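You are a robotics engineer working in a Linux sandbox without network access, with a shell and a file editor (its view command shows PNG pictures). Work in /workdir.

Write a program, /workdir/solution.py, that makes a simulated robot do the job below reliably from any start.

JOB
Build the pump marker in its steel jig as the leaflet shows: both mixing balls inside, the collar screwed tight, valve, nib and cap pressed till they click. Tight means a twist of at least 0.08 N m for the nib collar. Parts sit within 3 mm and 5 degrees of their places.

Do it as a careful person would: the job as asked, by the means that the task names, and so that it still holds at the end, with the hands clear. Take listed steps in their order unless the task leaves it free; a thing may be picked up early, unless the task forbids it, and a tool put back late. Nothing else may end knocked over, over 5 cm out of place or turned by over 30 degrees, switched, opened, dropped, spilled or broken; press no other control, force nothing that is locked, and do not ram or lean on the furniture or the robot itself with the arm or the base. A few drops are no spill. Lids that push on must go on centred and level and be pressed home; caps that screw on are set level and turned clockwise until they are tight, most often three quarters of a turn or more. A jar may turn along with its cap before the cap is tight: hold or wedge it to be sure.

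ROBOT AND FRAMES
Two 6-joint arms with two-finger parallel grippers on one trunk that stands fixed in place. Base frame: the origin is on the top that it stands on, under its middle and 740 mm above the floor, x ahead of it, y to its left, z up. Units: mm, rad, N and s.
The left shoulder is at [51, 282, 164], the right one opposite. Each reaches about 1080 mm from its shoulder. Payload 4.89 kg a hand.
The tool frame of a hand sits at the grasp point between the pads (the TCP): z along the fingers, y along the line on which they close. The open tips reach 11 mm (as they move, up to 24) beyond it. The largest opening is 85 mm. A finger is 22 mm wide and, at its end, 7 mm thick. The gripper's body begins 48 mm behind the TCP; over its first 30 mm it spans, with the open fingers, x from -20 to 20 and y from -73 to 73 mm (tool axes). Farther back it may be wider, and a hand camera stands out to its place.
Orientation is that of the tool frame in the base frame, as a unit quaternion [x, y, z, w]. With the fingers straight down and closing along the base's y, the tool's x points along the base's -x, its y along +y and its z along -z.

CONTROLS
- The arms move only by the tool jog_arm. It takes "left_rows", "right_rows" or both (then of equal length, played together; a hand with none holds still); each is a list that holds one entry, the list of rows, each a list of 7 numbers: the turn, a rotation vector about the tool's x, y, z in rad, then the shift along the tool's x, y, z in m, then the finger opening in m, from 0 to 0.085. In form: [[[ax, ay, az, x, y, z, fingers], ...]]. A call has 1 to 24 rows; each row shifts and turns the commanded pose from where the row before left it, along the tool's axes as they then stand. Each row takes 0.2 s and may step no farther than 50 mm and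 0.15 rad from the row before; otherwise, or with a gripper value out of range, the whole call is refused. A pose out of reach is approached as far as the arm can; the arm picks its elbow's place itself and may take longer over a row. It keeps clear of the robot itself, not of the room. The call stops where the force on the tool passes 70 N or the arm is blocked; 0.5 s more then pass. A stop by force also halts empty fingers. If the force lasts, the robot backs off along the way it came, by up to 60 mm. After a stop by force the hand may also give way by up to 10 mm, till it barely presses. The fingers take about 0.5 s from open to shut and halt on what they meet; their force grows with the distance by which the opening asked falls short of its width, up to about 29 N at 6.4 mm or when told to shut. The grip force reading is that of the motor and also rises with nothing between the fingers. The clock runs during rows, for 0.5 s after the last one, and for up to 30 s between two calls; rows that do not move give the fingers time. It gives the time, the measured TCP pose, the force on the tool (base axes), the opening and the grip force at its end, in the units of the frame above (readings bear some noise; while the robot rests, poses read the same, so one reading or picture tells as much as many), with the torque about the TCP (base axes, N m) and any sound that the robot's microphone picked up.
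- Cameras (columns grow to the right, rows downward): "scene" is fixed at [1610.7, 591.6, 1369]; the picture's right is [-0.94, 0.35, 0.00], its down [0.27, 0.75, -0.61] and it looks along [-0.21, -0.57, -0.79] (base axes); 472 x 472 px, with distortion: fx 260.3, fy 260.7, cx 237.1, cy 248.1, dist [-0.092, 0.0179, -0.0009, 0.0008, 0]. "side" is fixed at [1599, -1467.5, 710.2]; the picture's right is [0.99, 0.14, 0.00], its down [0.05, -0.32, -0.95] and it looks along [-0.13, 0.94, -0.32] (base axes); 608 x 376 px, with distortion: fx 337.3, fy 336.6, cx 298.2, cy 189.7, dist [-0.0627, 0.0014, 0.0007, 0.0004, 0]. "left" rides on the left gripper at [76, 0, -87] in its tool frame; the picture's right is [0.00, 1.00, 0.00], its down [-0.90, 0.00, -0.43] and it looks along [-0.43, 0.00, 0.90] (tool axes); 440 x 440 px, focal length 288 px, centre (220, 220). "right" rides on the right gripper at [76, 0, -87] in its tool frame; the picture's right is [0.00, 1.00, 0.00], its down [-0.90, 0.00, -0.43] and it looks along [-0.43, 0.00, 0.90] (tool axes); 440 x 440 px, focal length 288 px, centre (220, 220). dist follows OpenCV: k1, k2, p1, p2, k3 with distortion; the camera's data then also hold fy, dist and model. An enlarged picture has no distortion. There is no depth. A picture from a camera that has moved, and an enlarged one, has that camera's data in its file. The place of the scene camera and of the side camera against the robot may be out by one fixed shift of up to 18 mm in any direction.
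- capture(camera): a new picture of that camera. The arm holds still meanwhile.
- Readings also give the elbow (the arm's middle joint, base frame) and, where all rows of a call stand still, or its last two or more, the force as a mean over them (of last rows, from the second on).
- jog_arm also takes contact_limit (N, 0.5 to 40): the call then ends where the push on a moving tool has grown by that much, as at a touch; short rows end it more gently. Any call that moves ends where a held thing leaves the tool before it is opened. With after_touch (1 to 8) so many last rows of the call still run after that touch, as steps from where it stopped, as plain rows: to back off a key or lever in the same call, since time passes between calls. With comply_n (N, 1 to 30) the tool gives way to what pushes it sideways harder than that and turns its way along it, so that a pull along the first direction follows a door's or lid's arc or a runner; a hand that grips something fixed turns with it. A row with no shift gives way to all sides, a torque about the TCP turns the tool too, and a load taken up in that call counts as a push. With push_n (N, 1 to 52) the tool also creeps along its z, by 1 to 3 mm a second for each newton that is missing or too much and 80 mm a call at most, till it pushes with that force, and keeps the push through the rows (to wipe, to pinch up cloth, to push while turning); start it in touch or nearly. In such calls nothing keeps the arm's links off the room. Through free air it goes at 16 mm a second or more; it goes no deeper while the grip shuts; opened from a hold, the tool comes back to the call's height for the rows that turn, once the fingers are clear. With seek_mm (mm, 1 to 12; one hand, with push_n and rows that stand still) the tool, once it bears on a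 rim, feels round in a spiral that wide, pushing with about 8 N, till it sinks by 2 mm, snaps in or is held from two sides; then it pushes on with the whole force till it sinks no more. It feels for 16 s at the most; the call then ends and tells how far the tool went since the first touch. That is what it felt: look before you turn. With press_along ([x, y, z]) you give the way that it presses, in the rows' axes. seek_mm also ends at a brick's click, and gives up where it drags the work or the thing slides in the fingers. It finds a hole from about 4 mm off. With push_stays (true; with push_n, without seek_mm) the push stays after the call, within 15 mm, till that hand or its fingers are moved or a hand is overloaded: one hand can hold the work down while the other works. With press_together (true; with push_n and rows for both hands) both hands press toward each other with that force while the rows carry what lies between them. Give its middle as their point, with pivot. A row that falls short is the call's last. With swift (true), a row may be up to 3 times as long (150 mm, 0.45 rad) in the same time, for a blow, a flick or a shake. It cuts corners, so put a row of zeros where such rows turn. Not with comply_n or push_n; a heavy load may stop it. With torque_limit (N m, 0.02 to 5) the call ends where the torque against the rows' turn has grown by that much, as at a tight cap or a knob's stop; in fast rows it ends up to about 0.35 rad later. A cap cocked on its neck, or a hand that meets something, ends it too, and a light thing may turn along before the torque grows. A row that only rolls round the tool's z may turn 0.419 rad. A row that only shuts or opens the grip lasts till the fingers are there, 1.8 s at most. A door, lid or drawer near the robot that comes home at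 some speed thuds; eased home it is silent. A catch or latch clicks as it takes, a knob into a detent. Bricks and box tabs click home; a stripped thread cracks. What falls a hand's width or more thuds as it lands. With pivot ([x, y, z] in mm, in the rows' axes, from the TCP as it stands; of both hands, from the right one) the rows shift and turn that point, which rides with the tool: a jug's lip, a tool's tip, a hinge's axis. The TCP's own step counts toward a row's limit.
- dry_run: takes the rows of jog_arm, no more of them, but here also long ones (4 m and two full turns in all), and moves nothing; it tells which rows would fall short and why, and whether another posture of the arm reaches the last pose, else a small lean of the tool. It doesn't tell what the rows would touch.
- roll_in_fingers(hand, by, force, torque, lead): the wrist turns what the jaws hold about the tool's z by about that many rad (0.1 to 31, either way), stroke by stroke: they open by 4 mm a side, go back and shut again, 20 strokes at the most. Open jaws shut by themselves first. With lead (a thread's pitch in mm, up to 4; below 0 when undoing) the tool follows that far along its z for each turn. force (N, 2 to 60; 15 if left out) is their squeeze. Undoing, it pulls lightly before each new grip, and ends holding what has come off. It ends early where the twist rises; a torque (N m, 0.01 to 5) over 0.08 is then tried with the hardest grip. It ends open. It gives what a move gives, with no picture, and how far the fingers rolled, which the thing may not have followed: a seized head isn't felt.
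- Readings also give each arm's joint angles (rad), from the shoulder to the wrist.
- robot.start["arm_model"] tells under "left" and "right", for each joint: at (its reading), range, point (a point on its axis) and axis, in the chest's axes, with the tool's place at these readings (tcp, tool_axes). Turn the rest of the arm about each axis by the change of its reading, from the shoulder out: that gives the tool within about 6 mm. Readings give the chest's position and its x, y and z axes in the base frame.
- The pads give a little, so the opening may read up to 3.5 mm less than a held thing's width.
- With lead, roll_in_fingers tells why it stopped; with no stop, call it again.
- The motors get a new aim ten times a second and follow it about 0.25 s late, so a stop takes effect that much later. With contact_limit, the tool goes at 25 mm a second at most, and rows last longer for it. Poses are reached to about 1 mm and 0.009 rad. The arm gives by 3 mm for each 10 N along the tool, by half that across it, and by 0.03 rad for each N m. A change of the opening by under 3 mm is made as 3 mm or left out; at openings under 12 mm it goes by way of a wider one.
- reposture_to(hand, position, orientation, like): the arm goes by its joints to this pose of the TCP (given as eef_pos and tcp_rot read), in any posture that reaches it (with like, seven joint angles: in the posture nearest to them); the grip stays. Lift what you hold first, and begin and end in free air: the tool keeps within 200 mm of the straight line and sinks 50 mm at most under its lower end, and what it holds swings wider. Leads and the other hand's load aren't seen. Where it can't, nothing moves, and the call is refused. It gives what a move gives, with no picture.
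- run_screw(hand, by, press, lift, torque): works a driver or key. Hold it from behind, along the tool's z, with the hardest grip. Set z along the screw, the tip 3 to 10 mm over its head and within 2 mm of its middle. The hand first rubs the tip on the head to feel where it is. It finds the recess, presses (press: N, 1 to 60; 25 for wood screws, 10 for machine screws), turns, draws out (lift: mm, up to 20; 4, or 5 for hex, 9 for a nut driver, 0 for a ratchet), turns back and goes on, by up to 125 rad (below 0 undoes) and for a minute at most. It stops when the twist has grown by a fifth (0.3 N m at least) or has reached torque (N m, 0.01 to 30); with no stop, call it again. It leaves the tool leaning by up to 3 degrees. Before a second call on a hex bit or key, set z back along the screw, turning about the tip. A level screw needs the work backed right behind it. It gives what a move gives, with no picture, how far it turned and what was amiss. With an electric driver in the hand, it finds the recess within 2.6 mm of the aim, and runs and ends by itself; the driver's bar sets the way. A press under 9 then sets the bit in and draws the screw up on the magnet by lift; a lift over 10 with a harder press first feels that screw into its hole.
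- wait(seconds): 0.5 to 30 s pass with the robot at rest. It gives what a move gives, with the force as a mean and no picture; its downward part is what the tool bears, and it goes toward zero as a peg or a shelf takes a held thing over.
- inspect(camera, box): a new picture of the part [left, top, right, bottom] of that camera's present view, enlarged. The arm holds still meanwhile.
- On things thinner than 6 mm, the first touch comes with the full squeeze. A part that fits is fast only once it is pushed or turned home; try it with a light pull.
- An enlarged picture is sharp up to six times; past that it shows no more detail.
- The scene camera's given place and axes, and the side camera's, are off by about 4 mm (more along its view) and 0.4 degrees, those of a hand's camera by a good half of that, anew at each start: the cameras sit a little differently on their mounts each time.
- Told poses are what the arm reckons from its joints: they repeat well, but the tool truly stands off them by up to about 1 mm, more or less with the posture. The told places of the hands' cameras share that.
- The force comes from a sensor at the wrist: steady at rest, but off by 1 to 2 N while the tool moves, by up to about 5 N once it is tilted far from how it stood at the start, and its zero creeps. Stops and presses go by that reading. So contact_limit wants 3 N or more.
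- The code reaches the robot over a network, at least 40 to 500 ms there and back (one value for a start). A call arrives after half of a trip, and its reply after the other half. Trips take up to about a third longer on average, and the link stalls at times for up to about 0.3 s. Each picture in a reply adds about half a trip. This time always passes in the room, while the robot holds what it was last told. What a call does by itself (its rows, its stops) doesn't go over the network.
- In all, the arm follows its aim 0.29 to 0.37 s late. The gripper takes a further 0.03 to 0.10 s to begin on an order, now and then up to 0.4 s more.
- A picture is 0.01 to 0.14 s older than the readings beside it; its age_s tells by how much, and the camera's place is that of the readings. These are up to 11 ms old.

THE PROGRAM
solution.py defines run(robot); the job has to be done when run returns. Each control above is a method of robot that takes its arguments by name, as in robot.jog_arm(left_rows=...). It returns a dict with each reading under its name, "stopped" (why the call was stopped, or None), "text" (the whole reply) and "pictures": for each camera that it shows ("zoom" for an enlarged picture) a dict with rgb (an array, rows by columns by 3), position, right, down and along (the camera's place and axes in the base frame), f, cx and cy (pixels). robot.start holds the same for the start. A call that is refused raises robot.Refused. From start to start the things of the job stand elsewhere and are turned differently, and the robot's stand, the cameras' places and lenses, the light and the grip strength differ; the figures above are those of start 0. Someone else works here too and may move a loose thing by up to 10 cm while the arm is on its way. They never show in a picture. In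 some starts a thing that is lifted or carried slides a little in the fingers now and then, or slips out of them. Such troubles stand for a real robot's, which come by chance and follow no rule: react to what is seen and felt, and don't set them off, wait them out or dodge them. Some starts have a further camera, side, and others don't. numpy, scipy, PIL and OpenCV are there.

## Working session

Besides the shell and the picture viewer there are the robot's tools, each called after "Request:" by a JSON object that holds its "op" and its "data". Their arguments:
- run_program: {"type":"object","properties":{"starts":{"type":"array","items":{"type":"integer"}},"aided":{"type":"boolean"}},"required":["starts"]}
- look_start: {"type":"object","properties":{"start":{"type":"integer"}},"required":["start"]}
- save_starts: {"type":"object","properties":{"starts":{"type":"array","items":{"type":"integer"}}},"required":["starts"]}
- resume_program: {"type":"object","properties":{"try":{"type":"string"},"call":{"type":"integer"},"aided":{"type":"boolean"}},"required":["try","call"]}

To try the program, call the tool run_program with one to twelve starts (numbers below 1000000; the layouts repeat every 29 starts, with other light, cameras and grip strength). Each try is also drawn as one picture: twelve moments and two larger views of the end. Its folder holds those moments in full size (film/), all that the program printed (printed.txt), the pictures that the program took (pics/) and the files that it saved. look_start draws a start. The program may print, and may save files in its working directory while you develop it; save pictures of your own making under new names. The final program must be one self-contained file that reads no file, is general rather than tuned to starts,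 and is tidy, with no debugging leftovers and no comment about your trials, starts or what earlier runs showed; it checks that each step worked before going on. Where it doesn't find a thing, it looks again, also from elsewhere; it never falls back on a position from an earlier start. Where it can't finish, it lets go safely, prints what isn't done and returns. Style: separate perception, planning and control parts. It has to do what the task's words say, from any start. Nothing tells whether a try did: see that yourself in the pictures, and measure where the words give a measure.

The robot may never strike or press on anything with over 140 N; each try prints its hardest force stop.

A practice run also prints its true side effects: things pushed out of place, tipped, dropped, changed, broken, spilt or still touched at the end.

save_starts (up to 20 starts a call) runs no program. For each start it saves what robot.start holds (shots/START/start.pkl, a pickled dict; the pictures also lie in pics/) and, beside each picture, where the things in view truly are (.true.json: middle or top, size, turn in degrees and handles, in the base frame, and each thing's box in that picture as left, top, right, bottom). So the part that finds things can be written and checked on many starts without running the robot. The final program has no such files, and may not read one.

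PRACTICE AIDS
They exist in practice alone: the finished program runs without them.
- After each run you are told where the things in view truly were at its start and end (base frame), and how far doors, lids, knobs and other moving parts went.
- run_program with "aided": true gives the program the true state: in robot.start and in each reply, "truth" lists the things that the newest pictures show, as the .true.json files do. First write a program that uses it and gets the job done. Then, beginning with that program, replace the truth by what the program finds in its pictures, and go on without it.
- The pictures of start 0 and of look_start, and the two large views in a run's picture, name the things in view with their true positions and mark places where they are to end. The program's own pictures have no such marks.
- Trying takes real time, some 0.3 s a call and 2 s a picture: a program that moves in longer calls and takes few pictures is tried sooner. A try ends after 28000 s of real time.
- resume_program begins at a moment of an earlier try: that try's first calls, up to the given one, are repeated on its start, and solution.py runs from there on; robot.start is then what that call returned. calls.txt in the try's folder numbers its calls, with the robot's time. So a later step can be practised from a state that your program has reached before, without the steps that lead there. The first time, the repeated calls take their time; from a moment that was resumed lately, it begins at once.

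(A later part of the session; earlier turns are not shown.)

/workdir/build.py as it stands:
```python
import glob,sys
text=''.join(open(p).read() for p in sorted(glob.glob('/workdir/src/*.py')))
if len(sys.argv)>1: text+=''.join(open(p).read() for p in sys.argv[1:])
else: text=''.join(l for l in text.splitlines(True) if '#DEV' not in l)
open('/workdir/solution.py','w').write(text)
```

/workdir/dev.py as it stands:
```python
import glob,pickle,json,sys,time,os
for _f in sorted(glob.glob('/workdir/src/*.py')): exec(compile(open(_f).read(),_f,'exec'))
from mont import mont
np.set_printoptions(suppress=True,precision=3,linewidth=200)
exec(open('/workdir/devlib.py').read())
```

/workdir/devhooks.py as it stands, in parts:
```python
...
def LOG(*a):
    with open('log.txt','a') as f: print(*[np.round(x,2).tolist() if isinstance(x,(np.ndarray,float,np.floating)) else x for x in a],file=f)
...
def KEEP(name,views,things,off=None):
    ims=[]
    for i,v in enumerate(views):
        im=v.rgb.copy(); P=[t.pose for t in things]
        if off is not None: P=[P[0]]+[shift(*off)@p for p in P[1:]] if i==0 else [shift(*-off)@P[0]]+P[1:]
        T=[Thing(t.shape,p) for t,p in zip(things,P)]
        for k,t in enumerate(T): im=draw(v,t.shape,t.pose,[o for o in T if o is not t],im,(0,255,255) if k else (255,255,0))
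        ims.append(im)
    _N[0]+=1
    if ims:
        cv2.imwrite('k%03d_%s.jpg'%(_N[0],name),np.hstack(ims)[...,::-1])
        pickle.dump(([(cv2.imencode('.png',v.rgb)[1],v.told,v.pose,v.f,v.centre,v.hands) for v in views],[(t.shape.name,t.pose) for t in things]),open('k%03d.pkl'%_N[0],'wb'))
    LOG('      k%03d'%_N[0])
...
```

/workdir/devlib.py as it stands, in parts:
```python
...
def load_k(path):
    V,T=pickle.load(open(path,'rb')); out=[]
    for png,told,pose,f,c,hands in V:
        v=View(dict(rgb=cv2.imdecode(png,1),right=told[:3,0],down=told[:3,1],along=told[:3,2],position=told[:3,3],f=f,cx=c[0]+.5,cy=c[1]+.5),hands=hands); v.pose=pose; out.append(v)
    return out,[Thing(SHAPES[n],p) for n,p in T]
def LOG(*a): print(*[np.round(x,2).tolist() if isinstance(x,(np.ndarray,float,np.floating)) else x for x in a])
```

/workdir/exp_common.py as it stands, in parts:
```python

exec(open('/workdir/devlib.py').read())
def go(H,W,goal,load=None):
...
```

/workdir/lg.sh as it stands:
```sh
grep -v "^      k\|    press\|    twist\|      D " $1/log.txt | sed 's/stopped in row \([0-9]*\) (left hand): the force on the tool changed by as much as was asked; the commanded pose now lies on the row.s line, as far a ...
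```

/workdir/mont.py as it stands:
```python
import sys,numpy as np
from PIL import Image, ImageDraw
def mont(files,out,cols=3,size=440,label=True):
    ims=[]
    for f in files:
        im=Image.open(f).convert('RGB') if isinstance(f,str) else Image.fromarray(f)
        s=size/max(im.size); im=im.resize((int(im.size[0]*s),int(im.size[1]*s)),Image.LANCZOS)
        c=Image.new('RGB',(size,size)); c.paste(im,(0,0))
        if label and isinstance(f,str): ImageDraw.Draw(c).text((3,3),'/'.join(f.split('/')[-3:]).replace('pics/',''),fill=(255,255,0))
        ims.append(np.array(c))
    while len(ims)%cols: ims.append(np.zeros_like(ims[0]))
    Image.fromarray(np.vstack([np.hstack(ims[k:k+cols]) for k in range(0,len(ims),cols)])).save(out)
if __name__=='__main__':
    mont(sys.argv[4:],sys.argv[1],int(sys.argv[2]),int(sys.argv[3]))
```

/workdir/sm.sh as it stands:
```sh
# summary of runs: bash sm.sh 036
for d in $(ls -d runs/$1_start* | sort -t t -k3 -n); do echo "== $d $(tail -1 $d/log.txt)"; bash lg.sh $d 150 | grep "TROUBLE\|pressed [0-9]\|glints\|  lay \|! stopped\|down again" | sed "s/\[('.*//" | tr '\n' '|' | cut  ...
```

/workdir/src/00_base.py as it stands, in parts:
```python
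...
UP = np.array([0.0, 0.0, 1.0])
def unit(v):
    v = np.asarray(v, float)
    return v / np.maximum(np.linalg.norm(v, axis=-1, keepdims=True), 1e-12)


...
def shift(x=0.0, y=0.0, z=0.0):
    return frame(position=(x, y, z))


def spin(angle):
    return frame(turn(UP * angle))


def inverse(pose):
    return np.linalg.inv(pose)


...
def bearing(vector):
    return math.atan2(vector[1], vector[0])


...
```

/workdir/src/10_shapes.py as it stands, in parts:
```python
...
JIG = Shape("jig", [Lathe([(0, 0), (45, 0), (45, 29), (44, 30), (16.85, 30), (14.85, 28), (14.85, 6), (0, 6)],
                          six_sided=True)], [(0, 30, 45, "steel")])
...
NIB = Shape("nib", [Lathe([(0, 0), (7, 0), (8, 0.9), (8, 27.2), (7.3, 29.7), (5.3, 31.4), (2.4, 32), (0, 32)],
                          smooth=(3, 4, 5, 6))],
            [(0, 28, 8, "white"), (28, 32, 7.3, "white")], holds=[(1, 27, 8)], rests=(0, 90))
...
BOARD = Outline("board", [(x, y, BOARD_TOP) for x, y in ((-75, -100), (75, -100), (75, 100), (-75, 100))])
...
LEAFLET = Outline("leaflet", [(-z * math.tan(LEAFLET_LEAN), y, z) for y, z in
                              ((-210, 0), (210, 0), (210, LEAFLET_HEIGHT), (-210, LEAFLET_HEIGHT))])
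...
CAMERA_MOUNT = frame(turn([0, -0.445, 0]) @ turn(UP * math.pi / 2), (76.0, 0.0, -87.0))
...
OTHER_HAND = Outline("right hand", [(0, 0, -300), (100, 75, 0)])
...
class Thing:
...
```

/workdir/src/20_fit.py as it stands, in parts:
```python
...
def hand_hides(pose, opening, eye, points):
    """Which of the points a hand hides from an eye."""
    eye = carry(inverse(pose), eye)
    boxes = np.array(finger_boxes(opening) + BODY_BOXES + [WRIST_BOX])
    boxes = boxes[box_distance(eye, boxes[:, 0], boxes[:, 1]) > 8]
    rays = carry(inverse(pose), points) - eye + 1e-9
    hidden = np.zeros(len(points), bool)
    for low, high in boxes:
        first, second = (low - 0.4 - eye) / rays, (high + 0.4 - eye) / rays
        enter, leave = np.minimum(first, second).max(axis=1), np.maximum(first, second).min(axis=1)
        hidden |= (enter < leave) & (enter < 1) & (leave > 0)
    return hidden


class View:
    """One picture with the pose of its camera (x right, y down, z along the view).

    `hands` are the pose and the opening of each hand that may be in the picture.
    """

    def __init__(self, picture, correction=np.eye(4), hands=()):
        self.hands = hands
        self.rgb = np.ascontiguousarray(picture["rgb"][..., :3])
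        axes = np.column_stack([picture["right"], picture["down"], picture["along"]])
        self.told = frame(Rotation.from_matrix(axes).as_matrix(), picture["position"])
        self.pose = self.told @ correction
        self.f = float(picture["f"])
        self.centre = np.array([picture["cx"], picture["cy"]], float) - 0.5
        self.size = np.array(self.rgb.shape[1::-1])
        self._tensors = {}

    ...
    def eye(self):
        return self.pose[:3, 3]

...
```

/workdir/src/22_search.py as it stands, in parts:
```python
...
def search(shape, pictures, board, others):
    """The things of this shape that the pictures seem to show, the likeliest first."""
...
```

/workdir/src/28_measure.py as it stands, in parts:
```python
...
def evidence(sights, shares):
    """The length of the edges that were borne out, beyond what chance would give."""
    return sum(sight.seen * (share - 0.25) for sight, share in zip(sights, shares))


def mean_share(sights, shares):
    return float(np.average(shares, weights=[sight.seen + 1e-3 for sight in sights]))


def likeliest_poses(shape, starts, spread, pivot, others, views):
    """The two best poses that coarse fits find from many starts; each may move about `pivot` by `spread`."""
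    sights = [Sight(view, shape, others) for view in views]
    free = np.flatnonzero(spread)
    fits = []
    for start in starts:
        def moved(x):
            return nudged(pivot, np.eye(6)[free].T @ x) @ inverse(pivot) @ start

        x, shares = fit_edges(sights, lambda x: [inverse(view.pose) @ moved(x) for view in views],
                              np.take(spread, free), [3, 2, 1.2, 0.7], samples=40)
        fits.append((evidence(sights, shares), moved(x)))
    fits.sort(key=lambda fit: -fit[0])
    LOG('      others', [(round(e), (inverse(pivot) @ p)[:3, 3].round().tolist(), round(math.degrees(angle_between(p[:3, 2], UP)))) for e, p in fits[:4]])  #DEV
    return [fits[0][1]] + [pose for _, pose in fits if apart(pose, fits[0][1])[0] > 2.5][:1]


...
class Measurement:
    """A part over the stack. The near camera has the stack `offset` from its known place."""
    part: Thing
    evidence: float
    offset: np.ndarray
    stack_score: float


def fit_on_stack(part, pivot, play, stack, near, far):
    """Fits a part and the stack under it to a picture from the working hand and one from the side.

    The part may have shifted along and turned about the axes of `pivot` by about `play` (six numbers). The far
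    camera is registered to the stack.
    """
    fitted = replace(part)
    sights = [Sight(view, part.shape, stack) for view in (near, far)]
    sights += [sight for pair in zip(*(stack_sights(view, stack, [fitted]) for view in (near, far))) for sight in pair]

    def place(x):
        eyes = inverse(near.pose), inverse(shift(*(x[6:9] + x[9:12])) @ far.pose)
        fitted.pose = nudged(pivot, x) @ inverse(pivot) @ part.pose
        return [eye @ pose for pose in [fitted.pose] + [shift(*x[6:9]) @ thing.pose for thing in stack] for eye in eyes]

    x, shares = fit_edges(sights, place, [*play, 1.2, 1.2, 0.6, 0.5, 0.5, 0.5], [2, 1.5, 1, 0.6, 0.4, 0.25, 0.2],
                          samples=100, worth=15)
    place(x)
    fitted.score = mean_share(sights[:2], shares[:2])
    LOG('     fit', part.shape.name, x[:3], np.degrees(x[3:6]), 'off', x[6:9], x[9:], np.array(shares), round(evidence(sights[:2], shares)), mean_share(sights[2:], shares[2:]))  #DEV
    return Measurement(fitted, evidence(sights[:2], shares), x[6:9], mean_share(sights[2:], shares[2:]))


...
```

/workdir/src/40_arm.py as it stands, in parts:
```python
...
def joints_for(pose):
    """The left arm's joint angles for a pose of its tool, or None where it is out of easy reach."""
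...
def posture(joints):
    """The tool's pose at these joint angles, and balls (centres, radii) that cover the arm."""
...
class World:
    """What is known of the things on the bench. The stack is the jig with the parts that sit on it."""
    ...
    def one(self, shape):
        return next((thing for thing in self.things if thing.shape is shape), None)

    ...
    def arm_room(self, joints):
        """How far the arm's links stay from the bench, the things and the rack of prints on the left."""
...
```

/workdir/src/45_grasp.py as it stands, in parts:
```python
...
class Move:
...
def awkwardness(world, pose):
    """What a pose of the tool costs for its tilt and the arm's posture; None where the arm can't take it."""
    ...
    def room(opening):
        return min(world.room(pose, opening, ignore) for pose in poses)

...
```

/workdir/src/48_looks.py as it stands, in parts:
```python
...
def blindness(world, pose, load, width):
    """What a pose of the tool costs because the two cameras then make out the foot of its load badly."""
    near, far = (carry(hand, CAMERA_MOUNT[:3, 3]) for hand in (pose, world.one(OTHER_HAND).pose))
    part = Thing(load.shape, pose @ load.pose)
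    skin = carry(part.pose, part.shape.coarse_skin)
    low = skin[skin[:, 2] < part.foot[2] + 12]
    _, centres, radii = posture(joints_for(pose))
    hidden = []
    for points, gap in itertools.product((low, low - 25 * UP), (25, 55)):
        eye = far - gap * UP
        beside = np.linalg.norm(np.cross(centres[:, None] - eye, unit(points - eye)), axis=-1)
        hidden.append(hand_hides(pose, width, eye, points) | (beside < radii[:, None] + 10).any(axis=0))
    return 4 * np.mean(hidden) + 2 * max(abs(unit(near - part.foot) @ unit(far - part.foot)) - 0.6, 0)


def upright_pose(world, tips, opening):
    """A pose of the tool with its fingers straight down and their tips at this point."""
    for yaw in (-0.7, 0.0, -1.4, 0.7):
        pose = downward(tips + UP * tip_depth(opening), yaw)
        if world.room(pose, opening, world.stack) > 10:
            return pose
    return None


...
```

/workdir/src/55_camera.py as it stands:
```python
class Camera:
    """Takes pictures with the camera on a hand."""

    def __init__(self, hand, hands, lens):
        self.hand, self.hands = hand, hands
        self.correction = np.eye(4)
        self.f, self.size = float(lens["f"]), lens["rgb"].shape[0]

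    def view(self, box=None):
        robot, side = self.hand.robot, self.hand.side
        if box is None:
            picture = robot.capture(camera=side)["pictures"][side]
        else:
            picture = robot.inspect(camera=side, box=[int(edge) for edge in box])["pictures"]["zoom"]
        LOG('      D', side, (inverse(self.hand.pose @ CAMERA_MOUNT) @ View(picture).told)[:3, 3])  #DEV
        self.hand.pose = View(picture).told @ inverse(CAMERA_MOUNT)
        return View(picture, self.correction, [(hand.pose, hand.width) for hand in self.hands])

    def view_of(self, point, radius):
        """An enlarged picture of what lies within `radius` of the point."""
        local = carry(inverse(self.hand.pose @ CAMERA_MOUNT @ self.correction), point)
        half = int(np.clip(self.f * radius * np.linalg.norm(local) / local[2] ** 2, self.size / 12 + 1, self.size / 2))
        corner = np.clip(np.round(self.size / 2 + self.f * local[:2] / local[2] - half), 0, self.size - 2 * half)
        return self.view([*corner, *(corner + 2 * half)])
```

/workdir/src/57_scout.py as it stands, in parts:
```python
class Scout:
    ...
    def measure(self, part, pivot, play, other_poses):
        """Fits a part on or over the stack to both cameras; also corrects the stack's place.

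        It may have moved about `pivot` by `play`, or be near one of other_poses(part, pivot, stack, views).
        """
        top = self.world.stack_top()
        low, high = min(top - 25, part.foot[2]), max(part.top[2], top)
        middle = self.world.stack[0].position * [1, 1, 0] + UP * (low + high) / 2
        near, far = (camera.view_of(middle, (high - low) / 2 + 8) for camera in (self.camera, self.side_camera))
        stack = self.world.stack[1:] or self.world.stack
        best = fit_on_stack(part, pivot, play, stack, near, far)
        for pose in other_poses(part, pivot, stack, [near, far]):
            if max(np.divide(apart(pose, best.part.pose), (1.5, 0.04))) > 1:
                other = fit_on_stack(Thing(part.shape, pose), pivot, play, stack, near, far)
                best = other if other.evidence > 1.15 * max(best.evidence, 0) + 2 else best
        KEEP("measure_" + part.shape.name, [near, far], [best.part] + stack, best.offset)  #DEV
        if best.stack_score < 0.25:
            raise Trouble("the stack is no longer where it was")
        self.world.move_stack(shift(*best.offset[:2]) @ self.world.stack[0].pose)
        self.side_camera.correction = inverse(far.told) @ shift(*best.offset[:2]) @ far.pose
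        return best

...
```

View /workdir/v/a.png

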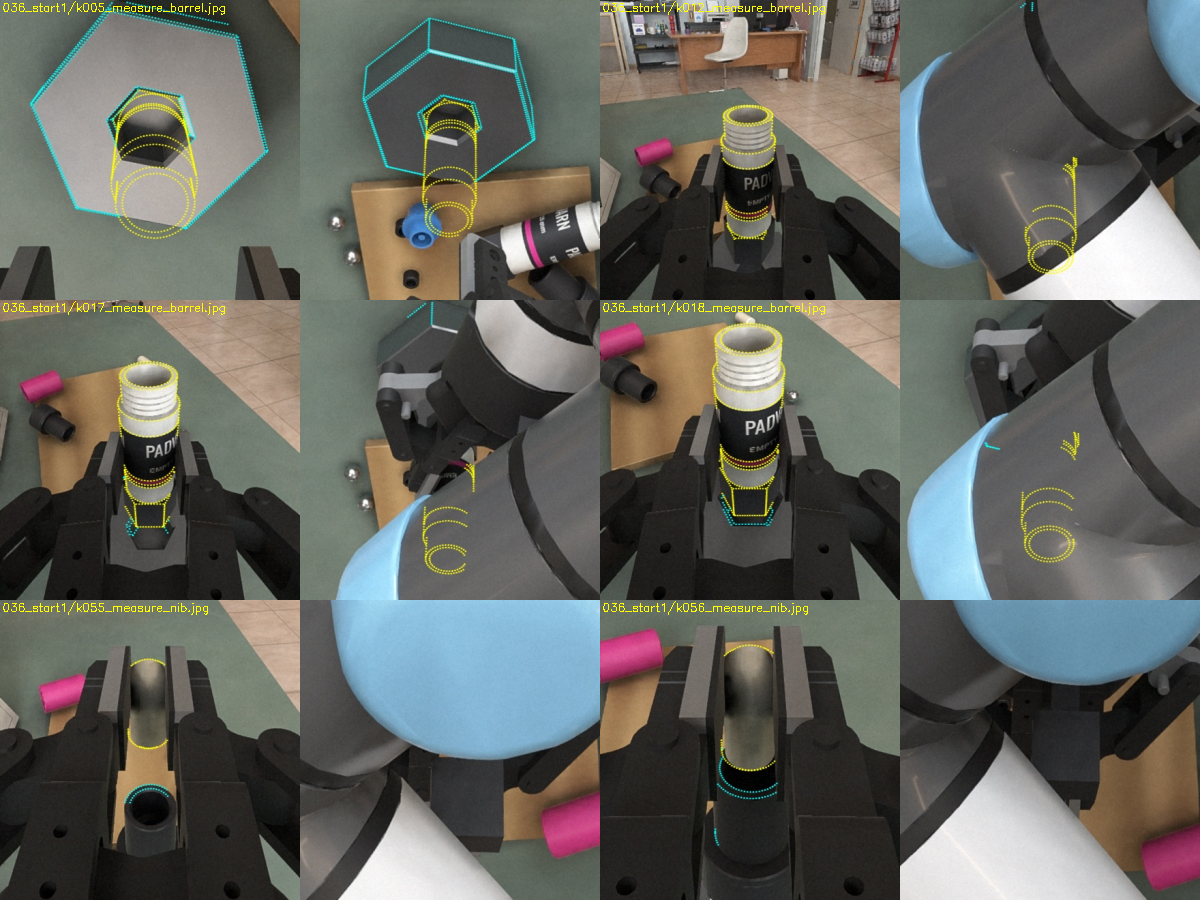

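```bash
cd /workdir && cat > t.py <<'EOF'
exec(open('dev.py').read())
V,T=load_k('runs/036_start1/k055.pkl'); part,stack=T[0],T[1:]
tool=V[0].hands[0][0]; held=inverse(tool)@part.pose
w=World(); jig=Thing(JIG,shift(446,65,15)@spin(.14)); w.stack=[jig]+stack
w.things=w.stack+[Thing(BOARD,shift(439,235,0)),Thing(LEAFLET,shift(316,80,0)@spin(-.07)),Thing(OTHER_HAND,V[0].hands[1][0])]
print(tool[:3,2],tool[:3,0],V[0].hands[1][0][:3,3], w.arm_room(joints_for(tool)))
goal=jig.pose@shift(z=122+1)
for a in np.arange(24)*math.pi/12-bearing(inverse(held)[:3,1]):
    pose=goal@spin(a)@inverse(held); j=joints_for(pose); c=awkwardness(w,pose)
    print(round(math.degrees(bearing(pose[:3,2]))),None if j is None else (j.round(2),round(w.arm_room(j))),c and round(c,2),c and round(blindness(w,pose,Thing(NIB,held),16),2), c and round(w.room(pose,16),1))
EOF
python3 t.py
```

```text
[0.131 0.991 0.001] [-0.001 -0.001  1.   ] [ 410.558 -320.194  469.017] 45.192046071376296
98 (array([ 0.79,  1.03,  0.88,  0.34,  2.21, -0.  ]), 7) 2.5 4.06 3.2
113 (array([ 0.71,  1.11,  0.72,  0.27,  2.03, -0.  ]), -24) None None None
128 (array([0.63, 1.16, 0.62, 0.21, 1.85, 0.  ]), -36) None None None
143 (array([0.54, 1.17, 0.61, 0.21, 1.68, 0.  ]), -40) None None None
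158 (array([0.45, 1.13, 0.69, 0.25, 1.5 , 0.  ]), -46) None None None
173 (array([0.36, 1.05, 0.84, 0.32, 1.33, 0.  ]), -40) None None None
-172 (array([0.27, 0.96, 1.02, 0.41, 1.16, 0.  ]), -32) None None None
-157 (array([0.18, 0.86, 1.22, 0.51, 0.99, 0.  ]), -26) None None None
-142 (array([0.1 , 0.74, 1.44, 0.62, 0.81, 0.  ]), -18) None None None
-127 (array([0.02, 0.63, 1.65, 0.72, 0.62, 0.01]), -6) None None None
-112 (array([-0.05,  0.51,  1.87,  0.81,  0.43,  0.01]), 3) None None None
-97 None None None None
-82 None None None None
-67 None None None None
-52 None None None None
-37 None None None None
-22 None None None None
-7 None None None None
8 None None None None
23 None None None None
38 None None None None
53 (array([ 0.97,  0.71,  1.5 ,  0.65,  2.82, -0.01]), 17) 3.32 4.64 3.2
68 (array([ 0.92,  0.83,  1.28,  0.54,  2.61, -0.  ]), 62) 3.08 4.75 3.2
83 (array([ 0.86,  0.93,  1.07,  0.44,  2.4 , -0.  ]), 31) 2.79 4.8 3.2
```

```bash
cd /workdir && cat > sub.py <<'EOF'
def sub(p,a,b):
    import glob
    p=glob.glob('/workdir/src/%s*'%p)[0]
    s=open(p).read(); assert s.count(a)>=1,(p,a); open(p,'w').write(s.replace(a,b))
def rep(p,a,b,new):
    import glob
    p=glob.glob('/workdir/src/%s*'%p)[0]
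    s=open(p).read(); i=s.index(a); j=s.index(b,i) if b else len(s); open(p,'w').write(s[:i]+new+s[j:])
EOF
python3 - <<'EOF'
from sub import *
sub('20','''class View:
    """One picture with the pose of its camera (x right, y down, z along the view).

    `hands` are the pose and the opening of each hand that may be in the picture.
    """

    def __init__(self, picture, correction=np.eye(4), hands=()):
        self.hands = hands
''','''def limbs_hide(centres, radii, eye, points):
    """Which of the points an arm, given as balls, hides from an eye."""
    rays, offsets = unit(points - eye), centres - eye
    along = offsets @ rays.T
    beside = (offsets ** 2).sum(axis=1, keepdims=True) - along ** 2
    return ((beside < (radii[:, None] + 10) ** 2) & (along > 0) & (along < np.linalg.norm(points - eye, axis=1))).any(axis=0)


class View:
    """One picture with the pose of its camera (x right, y down, z along the view).

    `hands` are the pose and the opening of each hand that may be in the picture, `limbs` the other arm, if that may.
    """

    def __init__(self, picture, correction=np.eye(4), hands=(), limbs=None):
        self.hands, self.limbs = hands, limbs
''')
sub('20','''        hidden = np.zeros(len(points), bool)
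        for pose, opening in self.hands:''','''        hidden = limbs_hide(*self.limbs, self.eye, points) if self.limbs else np.zeros(len(points), bool)
        for pose, opening in self.hands:''')
rep('48','    _, centres, radii = posture(joints_for(pose))','def upright_pose','''    limbs = posture(joints_for(pose))[1:]
    hidden = [hand_hides(pose, width, far - gap * UP, points) | limbs_hide(*limbs, far - gap * UP, points)
              for points, gap in itertools.product((low, low - 25 * UP), (25, 55))]
    return 4 * np.mean(hidden) + 2 * max(abs(unit(near - part.foot) @ unit(far - part.foot)) - 0.6, 0)


''')
sub('55','''        return View(picture, self.correction, [(hand.pose, hand.width) for hand in self.hands])''','''        joints = joints_for(self.hands[0].pose) if self.hand is not self.hands[0] else None
        return View(picture, self.correction, [(hand.pose, hand.width) for hand in self.hands],
                    None if joints is None else posture(joints)[1:])''')
sub('55','''    """Takes pictures with the camera on a hand."""''','''    """Takes pictures with the camera on one of the hands, of which the first is the working one."""''')
sub('55','''        LOG('      D', side, (inverse(self.hand.pose @ CAMERA_MOUNT) @ View(picture).told)[:3, 3])  #DEV
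''','')
sub('28','''    stack_score: float
''','''    stack_evidence: float
''')
sub('28','''x[6:9], mean_share(sights[2:], shares[2:]))''','''x[6:9], evidence(sights[2:], shares[2:]))''')
sub('28','''round(evidence(sights[:2], shares)), mean_share(sights[2:], shares[2:]))''','''round(evidence(sights[:2], shares)), round(evidence(sights[2:], shares[2:])))''')
sub('28','''    fitted.score = mean_share(sights[:2], shares[:2])
''','''    fitted.score = float(np.average(shares[:2], weights=[sight.seen + 1e-3 for sight in sights[:2]]))
''')
rep('28','def mean_share','def likeliest_poses','')
sub('57','best.stack_score < 0.25','best.stack_evidence < -10')
EOF
sed -i 's/v.centre,v.hands) for v in views/v.centre,(v.hands,v.limbs)) for v in views/' devhooks.py
python3 - <<'EOF'
s=open('/workdir/devlib.py').read()
s=s.replace("""    for png,told,pose,f,c,hands in V:
""","""    for png,told,pose,f,c,hands in V:
        hands,limbs=hands if isinstance(hands,tuple) else (hands,None)
""").replace("hands=hands); v.pose=pose","hands=hands,limbs=limbs); v.pose=pose")
open('/workdir/devlib.py','w').write(s)
EOF
python3 build.py devhooks.py && python3 -c "import solution"
```

```text
(no output)
```

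Request:
{"op": "run_program", "data": {"starts": [6,7,8,9,10,11,12,13,14,15,16,17], "aided": true}}

```text
start 6: the program ran to its end; ended at 661 s after 343 calls; force stops 0; side effects: none; picture: runs/037_start6/film.png
truly, at the start (base frame, mm): steel marker jig middle [535.0, -46.0, 15.0], turned -95.0 degrees; marker barrel middle [487.0, 64.0, 58.0], turned -82.0 degrees; mixing ball middle [481.0, 235.0, 14.0], turned -139.0 degrees; mixing ball middle [526.0, 244.0, 14.0], turned 31.0 degrees; pump valve middle [513.0, 163.0, 19.0], turned -171.0 degrees; nib collar middle [461.0, 129.0, 23.0], turned 3.0 degrees; felt nib middle [436.0, 273.0, 8.0], turned -94.0 degrees; pump marker cap middle [315.0, 240.0, 16.0], turned 155.0 degrees; pump marker leaflet middle [253.0, -122.0, 133.0], turned 85.0 degrees; marker parts board middle [525.0, 150.0, 8.0], turned 107.0 degrees
truly, at the end (base frame, mm): steel marker jig middle [535.0, -46.0, 15.0], turned -95.0 degrees; marker barrel middle [535.0, -46.0, 56.0], turned -155.0 degrees; mixing ball middle [530.0, -46.0, 22.0], turned 80.0 degrees; mixing ball middle [540.0, -47.0, 16.0], turned -81.0 degrees; pump valve middle [535.0, -46.0, 104.0], turned 80.0 degrees; nib collar middle [535.0, -46.0, 114.0], turned 11.0 degrees; felt nib middle [535.0, -46.0, 137.0], turned 180.0 degrees; pump marker cap middle [535.0, -46.0, 135.0], turned 160.0 degrees; marker parts board middle [525.0, 150.0, 8.0], turned 107.0 degrees; pump marker leaflet middle [253.0, -122.0, 133.0], turned 85.0 degrees
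The marker is built.

start 7: the program ran to its end; ended at 801 s after 452 calls; force stops 0; side effects: none; picture: runs/037_start7/film.png
truly, at the start (base frame, mm): steel marker jig middle [547.0, -68.0, 15.0], turned 104.0 degrees; marker barrel middle [488.0, 129.0, 58.0], turned -166.0 degrees; mixing ball middle [403.0, 151.0, 6.0], turned 2.0 degrees; mixing ball middle [550.0, 206.0, 14.0], turned -54.0 degrees; pump valve middle [509.0, 197.0, 19.0], turned -36.0 degrees; nib collar middle [395.0, 246.0, 18.0], turned 143.0 degrees; felt nib middle [577.0, 279.0, 12.0], turned -18.0 degrees; pump marker cap middle [510.0, 258.0, 24.0], turned -171.0 degrees; marker parts board middle [490.0, 185.0, 8.0], turned 90.0 degrees; pump marker leaflet middle [248.0, -108.0, 133.0], turned 77.0 degrees
truly, at the end (base frame, mm): steel marker jig middle [547.0, -68.0, 15.0], turned 104.0 degrees; marker barrel middle [547.0, -68.0, 56.0], turned 164.0 degrees; mixing ball middle [544.0, -65.0, 22.0], turned 155.0 degrees; mixing ball middle [551.0, -72.0, 16.0], turned -135.0 degrees; pump valve middle [547.0, -68.0, 104.0], turned -127.0 degrees; nib collar middle [547.0, -68.0, 114.0], turned 46.0 degrees; felt nib middle [547.0, -68.0, 136.0], turned 43.0 degrees; pump marker cap middle [547.0, -68.0, 135.0], turned 33.0 degrees; pump marker leaflet middle [248.0, -108.0, 133.0], turned 77.0 degrees; marker parts board middle [490.0, 185.0, 8.0], turned 90.0 degrees
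The marker is built.

start 8: the program ran to its end; ended at 748 s after 402 calls; force stops 0; side effects: none; picture: runs/037_start8/film.png
truly, at the start (base frame, mm): steel marker jig middle [489.0, -88.0, 15.0], turned 68.0 degrees; marker barrel middle [332.0, 323.0, 14.0], turned 7.0 degrees; mixing ball middle [461.0, 103.0, 14.0], turned -107.0 degrees; pump valve middle [533.0, 393.0, 11.0], turned -36.0 degrees; nib collar middle [392.0, 50.0, 23.0], turned 28.0 degrees; pump marker cap middle [410.0, 115.0, 24.0], turned 127.0 degrees; marker parts board middle [440.0, 135.0, 8.0], turned 90.0 degrees; pump marker leaflet middle [206.0, -43.0, 133.0], turned 86.0 degrees
truly, at the end (base frame, mm): steel marker jig middle [489.0, -88.0, 15.0], turned 68.0 degrees; marker barrel middle [489.0, -88.0, 56.0], turned -113.0 degrees; mixing ball middle [494.0, -90.0, 22.0], turned -5.0 degrees; mixing ball middle [484.0, -86.0, 16.0], turned -35.0 degrees; pump valve middle [489.0, -88.0, 104.0], turned -59.0 degrees; nib collar middle [489.0, -88.0, 114.0], turned 25.0 degrees; felt nib middle [489.0, -88.0, 137.0], turned 126.0 degrees; pump marker cap middle [489.0, -88.0, 135.0], turned 36.0 degrees; pump marker leaflet middle [206.0, -43.0, 133.0], turned 86.0 degrees; marker parts board middle [440.0, 135.0, 8.0], turned 90.0 degrees
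The marker is built.

start 9: the program ran to its end; ended at 929 s after 453 calls; force stops 0; side effects: none; picture: runs/037_start9/film.png
truly, at the start (base frame, mm): steel marker jig middle [423.0, -92.0, 15.0], turned -100.0 degrees; marker barrel middle [517.0, 168.0, 58.0], turned -77.0 degrees; mixing ball middle [522.0, 98.0, 14.0], turned -45.0 degrees; pump valve middle [604.0, 209.0, 11.0], turned 93.0 degrees; nib collar middle [574.0, 67.0, 19.0], turned -23.0 degrees; felt nib middle [504.0, 221.0, 16.0], turned -112.0 degrees; pump marker cap middle [332.0, 253.0, 16.0], turned -11.0 degrees; marker parts board middle [491.0, 137.0, 8.0], turned 91.0 degrees; pump marker leaflet middle [239.0, -102.0, 133.0], turned 88.0 degrees
truly, at the end (base frame, mm): steel marker jig middle [423.0, -92.0, 15.0], turned -100.0 degrees; marker barrel middle [423.0, -92.0, 56.0], turned -102.0 degrees; mixing ball middle [428.0, -93.0, 23.0], turned 70.0 degrees; pump valve middle [423.0, -92.0, 104.0], turned 33.0 degrees; nib collar middle [423.0, -92.0, 114.0], turned -58.0 degrees; felt nib middle [423.0, -92.0, 137.0], turned 134.0 degrees; pump marker cap middle [423.0, -92.0, 135.0], turned 13.0 degrees; pump marker leaflet middle [239.0, -102.0, 133.0], turned 88.0 degrees; marker parts board middle [491.0, 137.0, 8.0], turned 91.0 degrees
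The marker is built.

start 10: the program ran to its end; ended at 655 s after 348 calls; force stops 0; side effects: none; picture: runs/037_start10/film.png
truly, at the start (base frame, mm): steel marker jig middle [507.0, -55.0, 15.0], turned 117.0 degrees; marker barrel middle [618.0, 152.0, 14.0], turned 84.0 degrees; mixing ball middle [454.0, 120.0, 14.0], turned -28.0 degrees; mixing ball middle [482.0, 193.0, 14.0], turned 11.0 degrees; pump valve middle [402.0, 289.0, 11.0], turned -88.0 degrees; nib collar middle [387.0, 162.0, 15.0], turned -179.0 degrees; felt nib middle [545.0, 260.0, 16.0], turned 8.0 degrees; pump marker cap middle [372.0, 253.0, 16.0], turned 117.0 degrees; marker parts board middle [483.0, 173.0, 8.0], turned 92.0 degrees; pump marker leaflet middle [258.0, -42.0, 133.0], turned 85.0 degrees
truly, at the end (base frame, mm): steel marker jig middle [507.0, -55.0, 15.0], turned 117.0 degrees; marker barrel middle [507.0, -55.0, 56.0], turned -124.0 degrees; mixing ball middle [503.0, -52.0, 22.0], turned -72.0 degrees; mixing ball middle [512.0, -58.0, 16.0], turned -116.0 degrees; pump valve middle [507.0, -55.0, 104.0], turned 132.0 degrees; nib collar middle [507.0, -55.0, 114.0], turned -64.0 degrees; felt nib middle [507.0, -55.0, 137.0], turned 17.0 degrees; pump marker cap middle [507.0, -55.0, 135.0], turned -66.0 degrees; pump marker leaflet middle [258.0, -42.0, 133.0], turned 85.0 degrees; marker parts board middle [483.0, 173.0, 8.0], turned 92.0 degrees
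The marker is built.

start 11: the program ran to its end; ended at 738 s after 409 calls; force stops 0; side effects: none; picture: runs/037_start11/film.png
truly, at the start (base frame, mm): steel marker jig middle [529.0, -88.0, 15.0], turned 48.0 degrees; marker barrel middle [495.0, 87.0, 58.0], turned 147.0 degrees; mixing ball middle [546.0, 195.0, 14.0], turned -72.0 degrees; mixing ball middle [420.0, 224.0, 14.0], turned 67.0 degrees; pump valve middle [402.0, 59.0, 11.0], turned 108.0 degrees; nib collar middle [493.0, 209.0, 23.0], turned 165.0 degrees; felt nib middle [543.0, 266.0, 8.0], turned 134.0 degrees; pump marker cap middle [399.0, 137.0, 20.0], turned -117.0 degrees; marker parts board middle [490.0, 135.0, 8.0], turned 90.0 degrees; pump marker leaflet middle [248.0, -82.0, 133.0], turned 87.0 degrees
truly, at the end (base frame, mm): steel marker jig middle [529.0, -88.0, 15.0], turned 48.0 degrees; marker barrel middle [529.0, -88.0, 56.0], turned 49.0 degrees; mixing ball middle [524.0, -90.0, 16.0], turned -178.0 degrees; mixing ball middle [534.0, -87.0, 22.0], turned -105.0 degrees; pump valve middle [529.0, -88.0, 104.0], turned 22.0 degrees; nib collar middle [529.0, -88.0, 114.0], turned 57.0 degrees; felt nib middle [529.0, -88.0, 137.0], turned -134.0 degrees; pump marker cap middle [529.0, -88.0, 135.0], turned 66.0 degrees; pump marker leaflet middle [248.0, -82.0, 133.0], turned 87.0 degrees; marker parts board middle [490.0, 135.0, 8.0], turned 90.0 degrees
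The marker is built.

start 12: the program ran to its end; ended at 678 s after 340 calls; force stops 0; side effects: none; picture: runs/037_start12/film.png
truly, at the start (base frame, mm): steel marker jig middle [394.0, -78.0, 15.0], turned 56.0 degrees; marker barrel middle [394.0, 65.0, 58.0], turned 86.0 degrees; mixing ball middle [515.0, 192.0, 14.0], turned -119.0 degrees; pump valve middle [507.0, 85.0, 19.0], turned -72.0 degrees; nib collar middle [508.0, 313.0, 15.0], turned 13.0 degrees; felt nib middle [385.0, 264.0, 8.0], turned -68.0 degrees; pump marker cap middle [348.0, 218.0, 20.0], turned 102.0 degrees; marker parts board middle [439.0, 127.0, 8.0], turned 86.0 degrees; pump marker leaflet middle [204.0, -112.0, 133.0], turned 91.0 degrees
truly, at the end (base frame, mm): steel marker jig middle [394.0, -78.0, 15.0], turned 56.0 degrees; marker barrel middle [394.0, -78.0, 56.0], turned 56.0 degrees; mixing ball middle [389.0, -80.0, 22.0], turned 119.0 degrees; mixing ball middle [399.0, -76.0, 16.0], turned 137.0 degrees; pump valve middle [394.0, -78.0, 104.0], turned -120.0 degrees; nib collar middle [394.0, -78.0, 114.0], turned 40.0 degrees; felt nib middle [394.0, -78.0, 137.0], turned -163.0 degrees; pump marker cap middle [394.0, -78.0, 135.0], turned 24.0 degrees; pump marker leaflet middle [204.0, -112.0, 133.0], turned 91.0 degrees; marker parts board middle [439.0, 127.0, 8.0], turned 86.0 degrees
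The marker is built.

start 13: the program ran to its end; ended at 765 s after 381 calls; force stops 0; side effects: none; picture: runs/037_start13/film.png
truly, at the start (base frame, mm): steel marker jig middle [484.0, -75.0, 15.0], turned -10.0 degrees; marker barrel middle [329.0, 116.0, 14.0], turned -138.0 degrees; mixing ball middle [468.0, 57.0, 14.0], turned -57.0 degrees; mixing ball middle [433.0, 160.0, 14.0], turned -76.0 degrees; pump valve middle [513.0, 184.0, 19.0], turned -8.0 degrees; nib collar middle [423.0, 188.0, 23.0], turned -128.0 degrees; felt nib middle [523.0, 235.0, 8.0], turned 146.0 degrees; pump marker cap middle [366.0, 222.0, 15.0], turned 167.0 degrees; marker parts board middle [454.0, 128.0, 8.0], turned 82.0 degrees; pump marker leaflet middle [192.0, -67.0, 133.0], turned 91.0 degrees
truly, at the end (base frame, mm): steel marker jig middle [484.0, -75.0, 15.0], turned -10.0 degrees; marker barrel middle [484.0, -75.0, 56.0], turned -70.0 degrees; mixing ball middle [489.0, -75.0, 24.0], turned 129.0 degrees; pump valve middle [484.0, -75.0, 104.0], turned -108.0 degrees; nib collar middle [484.0, -75.0, 114.0], turned -27.0 degrees; felt nib middle [484.0, -75.0, 137.0], turned 33.0 degrees; pump marker cap middle [484.0, -75.0, 135.0], turned 64.0 degrees; marker parts board middle [454.0, 128.0, 8.0], turned 82.0 degrees; pump marker leaflet middle [192.0, -67.0, 133.0], turned 91.0 degrees
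The marker is built.

start 14: the program ran to its end; ended at 667 s after 354 calls; force stops 0; side effects: none; picture: runs/037_start14/film.png
truly, at the start (base frame, mm): steel marker jig middle [458.0, -47.0, 15.0], turned -78.0 degrees; marker barrel middle [454.0, 168.0, 58.0], turned -22.0 degrees; mixing ball middle [471.0, 121.0, 14.0], turned -4.0 degrees; pump valve middle [450.0, 65.0, 19.0], turned -107.0 degrees; nib collar middle [398.0, 156.0, 23.0], turned 127.0 degrees; felt nib middle [504.0, 184.0, 16.0], turned 35.0 degrees; pump marker cap middle [393.0, 248.0, 20.0], turned 26.0 degrees; marker parts board middle [440.0, 135.0, 8.0], turned 90.0 degrees; pump marker leaflet middle [191.0, -78.0, 133.0], turned 86.0 degrees
truly, at the end (base frame, mm): steel marker jig middle [458.0, -47.0, 15.0], turned -78.0 degrees; marker barrel middle [458.0, -47.0, 56.0], turned -80.0 degrees; mixing ball middle [460.0, -42.0, 22.0], turned 5.0 degrees; mixing ball middle [456.0, -52.0, 16.0], turned -96.0 degrees; pump valve middle [458.0, -47.0, 104.0], turned -171.0 degrees; nib collar middle [458.0, -47.0, 114.0], turned 135.0 degrees; felt nib middle [458.0, -47.0, 137.0], turned 23.0 degrees; pump marker cap middle [458.0, -47.0, 135.0], turned 17.0 degrees; pump marker leaflet middle [191.0, -78.0, 133.0], turned 86.0 degrees; marker parts board middle [440.0, 135.0, 8.0], turned 90.0 degrees
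The marker is built.

start 15: the program ran to its end; ended at 686 s after 375 calls; force stops 0; side effects: none; picture: runs/037_start15/film.png
truly, at the start (base frame, mm): steel marker jig middle [477.0, -107.0, 15.0], turned 65.0 degrees; marker barrel middle [481.0, 240.0, 58.0], turned -102.0 degrees; pump valve middle [544.0, 102.0, 11.0], turned -100.0 degrees; nib collar middle [398.0, 53.0, 23.0], turned -76.0 degrees; pump marker cap middle [468.0, 66.0, 23.0], turned 98.0 degrees; marker parts board middle [436.0, 147.0, 8.0], turned 100.0 degrees; pump marker leaflet middle [189.0, -85.0, 133.0], turned 93.0 degrees
truly, at the end (base frame, mm): steel marker jig middle [477.0, -107.0, 15.0], turned 65.0 degrees; marker barrel middle [477.0, -107.0, 56.0], turned -177.0 degrees; mixing ball middle [481.0, -104.0, 16.0], turned -35.0 degrees; mixing ball middle [473.0, -110.0, 22.0], turned -167.0 degrees; pump valve middle [477.0, -107.0, 104.0], turned 111.0 degrees; nib collar middle [477.0, -107.0, 114.0], turned 0.0 degrees; felt nib middle [477.0, -107.0, 137.0], turned 16.0 degrees; pump marker cap middle [477.0, -107.0, 135.0], turned 139.0 degrees; pump marker leaflet middle [189.0, -85.0, 133.0], turned 93.0 degrees; marker parts board middle [436.0, 147.0, 8.0], turned 101.0 degrees
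The marker is built.

start 16: the program ran to its end; ended at 642 s after 336 calls; force stops 0; side effects: none; picture: runs/037_start16/film.png
truly, at the start (base frame, mm): steel marker jig middle [510.0, -99.0, 15.0], turned -25.0 degrees; marker barrel middle [486.0, 55.0, 58.0], turned -171.0 degrees; mixing ball middle [575.0, 155.0, 14.0], turned 43.0 degrees; mixing ball middle [536.0, 127.0, 14.0], turned -158.0 degrees; pump valve middle [616.0, 181.0, 19.0], turned -147.0 degrees; nib collar middle [621.0, 241.0, 18.0], turned 41.0 degrees; felt nib middle [570.0, 218.0, 16.0], turned -104.0 degrees; pump marker cap middle [487.0, 210.0, 23.0], turned -97.0 degrees; pump marker leaflet middle [304.0, -25.0, 133.0], turned 88.0 degrees; marker parts board middle [546.0, 122.0, 8.0], turned 88.0 degrees; first print browser page middle [287.0, 642.0, 553.0], turned to -44.0 degrees (shut -55.0, open 55.0)
truly, at the end (base frame, mm): steel marker jig middle [510.0, -99.0, 15.0], turned -25.0 degrees; marker barrel middle [510.0, -99.0, 56.0], turned 95.0 degrees; mixing ball middle [506.0, -102.0, 16.0], turned -84.0 degrees; mixing ball middle [514.0, -96.0, 24.0], turned 125.0 degrees; pump valve middle [510.0, -99.0, 104.0], turned 113.0 degrees; nib collar middle [510.0, -99.0, 114.0], turned 42.0 degrees; felt nib middle [510.0, -99.0, 137.0], turned 40.0 degrees; pump marker cap middle [510.0, -99.0, 135.0], turned 81.0 degrees; pump marker leaflet middle [304.0, -25.0, 133.0], turned 88.0 degrees; marker parts board middle [547.0, 122.0, 8.0], turned 88.0 degrees
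truly, parts that move: first print browser page turns from -55 (shut) to 55 (open) degrees: -44 at the start, -44 to -44 on the way, -44 at the end
The marker is built.

start 17: the program ran to its end; ended at 679 s after 405 calls; force stops 0; side effects: none; picture: runs/037_start17/film.png
truly, at the start (base frame, mm): steel marker jig middle [391.0, -99.0, 15.0], turned -129.0 degrees; marker barrel middle [528.0, 90.0, 58.0], turned 162.0 degrees; mixing ball middle [453.0, 156.0, 14.0], turned -159.0 degrees; mixing ball middle [477.0, 128.0, 14.0], turned 125.0 degrees; pump valve middle [382.0, 153.0, 19.0], turned -62.0 degrees; nib collar middle [478.0, 75.0, 23.0], turned 66.0 degrees; felt nib middle [377.0, 230.0, 16.0], turned 25.0 degrees; pump marker cap middle [425.0, 206.0, 24.0], turned 71.0 degrees; marker parts board middle [451.0, 141.0, 8.0], turned 98.0 degrees; pump marker leaflet middle [193.0, -79.0, 133.0], turned 93.0 degrees
truly, at the end (base frame, mm): steel marker jig middle [391.0, -99.0, 15.0], turned -129.0 degrees; marker barrel middle [391.0, -99.0, 56.0], turned 109.0 degrees; mixing ball middle [396.0, -97.0, 16.0], turned 114.0 degrees; mixing ball middle [386.0, -101.0, 22.0], turned -57.0 degrees; pump valve middle [391.0, -99.0, 104.0], turned -119.0 degrees; nib collar middle [391.0, -99.0, 114.0], turned 93.0 degrees; felt nib middle [391.0, -99.0, 137.0], turned 19.0 degrees; pump marker cap middle [391.0, -99.0, 135.0], turned 105.0 degrees; pump marker leaflet middle [193.0, -79.0, 133.0], turned 93.0 degrees; marker parts board middle [451.0, 141.0, 8.0], turned 98.0 degrees
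The marker is built.
```

```bash
cd /workdir; cp -r src bak/src_037; cat > sm.sh <<'EOF'
# summary of runs: bash sm.sh 036
for d in $(ls -d runs/$1_start* | sort -t t -k3 -n); do echo "== $d $(tail -1 $d/log.txt) :: $(bash lg.sh $d 130 | grep "TROUBLE\|pressed [0-9]\|  lay \|! stopped\|down again" | sed "s/\[('.*//; s/ stopped in row [0-9]* (left hand)://; s/; the commanded.*//; s/ *pressed \([0-9.]*\) [0-9.]* \(heard: \)*/P\1 /; s/  lay .*/lay/; s/ *down again \([0-9.]*\).*/again \1/" | tr '\n' '|' | cut -c1-${2:-700})"; done
EOF
bash sm.sh 037; grep -h glints runs/03[67]_start*/log.txt | python3 -c "
import sys,re,ast
v=[]
for l in sys.stdin:
    a=ast.literal_eval(re.search(r'\[.*?\]',l).group()); v.append([round(x,2) for x in a])
print(v)"
```

```text
== runs/037_start6 END 660.5 849 :: P93.14 snap 12.0|again 98.27|P120.44 snap 19.5|again 112.03|P109.94 snap 24.3|
== runs/037_start7 END 801.1 1055 :: again 27.71|P92.94 snap 15.4|again 97.11|TROUBLE the nib is not to be seen in the fingers |lay|P120.04  60.3|P109.84 snap 25.2|
== runs/037_start8 END 747.8 959 :: lay|again 26.73|P92.74 snap 22.0|lay|P120.44 snap 18.8|again 112.4|P110.24 snap 22.2|
== runs/037_start9 END 929.3 1218 :: again 6.54|lay|P92.94 snap 21.1|again 108.47|again 108.31|again 108.17|TROUBLE the collar does not go into its place |lay|P120.54 snap 18.2|P110.14 snap 25.5|
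== runs/037_start10 END 655.4 839 :: P93.04 snap 22.0|P120.54 snap 19.5|P110.14 snap 20.4|
== runs/037_start11 END 738.4 954 :: P93.24 snap 15.1|again 108.21|P120.44 snap 17.9|lay|P110.04 snap 27.2|
== runs/037_start12 END 677.4 872 :: P93.14 snap 24.1|P120.64 snap 18.7|again 112.0|P110.24 snap 27.8|
== runs/037_start13 END 765.0 903 :: TROUBLE the ball is no longer where it was |P93.04 snap 22.0|P120.84 snap 18.4|P110.04 snap 21.4|
== runs/037_start14 END 667.2 858 :: again 5.9|P92.54 snap 13.7|P120.14 snap 17.8|P109.64 snap 21.9|
== runs/037_start15 END 685.8 887 :: P93.14 snap 11.5|TROUBLE the nib is not to be seen in the fingers |lay|P120.54 snap 18.9|again 112.19|P110.14 snap 18.8|
== runs/037_start16 END 642.4 802 :: P93.14 snap 22.6|P120.54 snap 17.1|P110.44 snap 13.9|
== runs/037_start17 END 678.6 898 :: again 27.72|P94.04 snap 17.9|P121.44 snap 17.7|again 112.21|P111.04 snap 15.7|
[[1.65], [1.57, 1.83], [1.57, 1.86], [1.59], [1.8, 1.53], [1.82, 1.56], [1.75], [1.69, 1.89], [1.64], [1.78, 1.62], [1.83, 1.66], [1.73], [1.85, 1.6], [1.78], [1.79, 1.99], [1.66], [1.9, 1.62], [1.87, 1.57], [1.76], [1.71, 1.9], [1.69, 1.87], [1.65], [1.9, 1.66], [1.89, 1.67], [1.63], [1.62, 1.85], [1.89], [2.07, 1.89], [2.08, 1.89], [1.73], [1.65, 1.98], [1.47], [1.51], [1.44, 1.69], [1.77], [1.77], [1.86, 1.76], [1.89, 1.76], [1.83], [2.0, 1.77], [2.04, 1.78], [1.75], [1.79], [2.07, 1.84], [1.72], [1.69, 1.9], [1.71, 1.93], [1.75], [1.73, 1.93]]
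```

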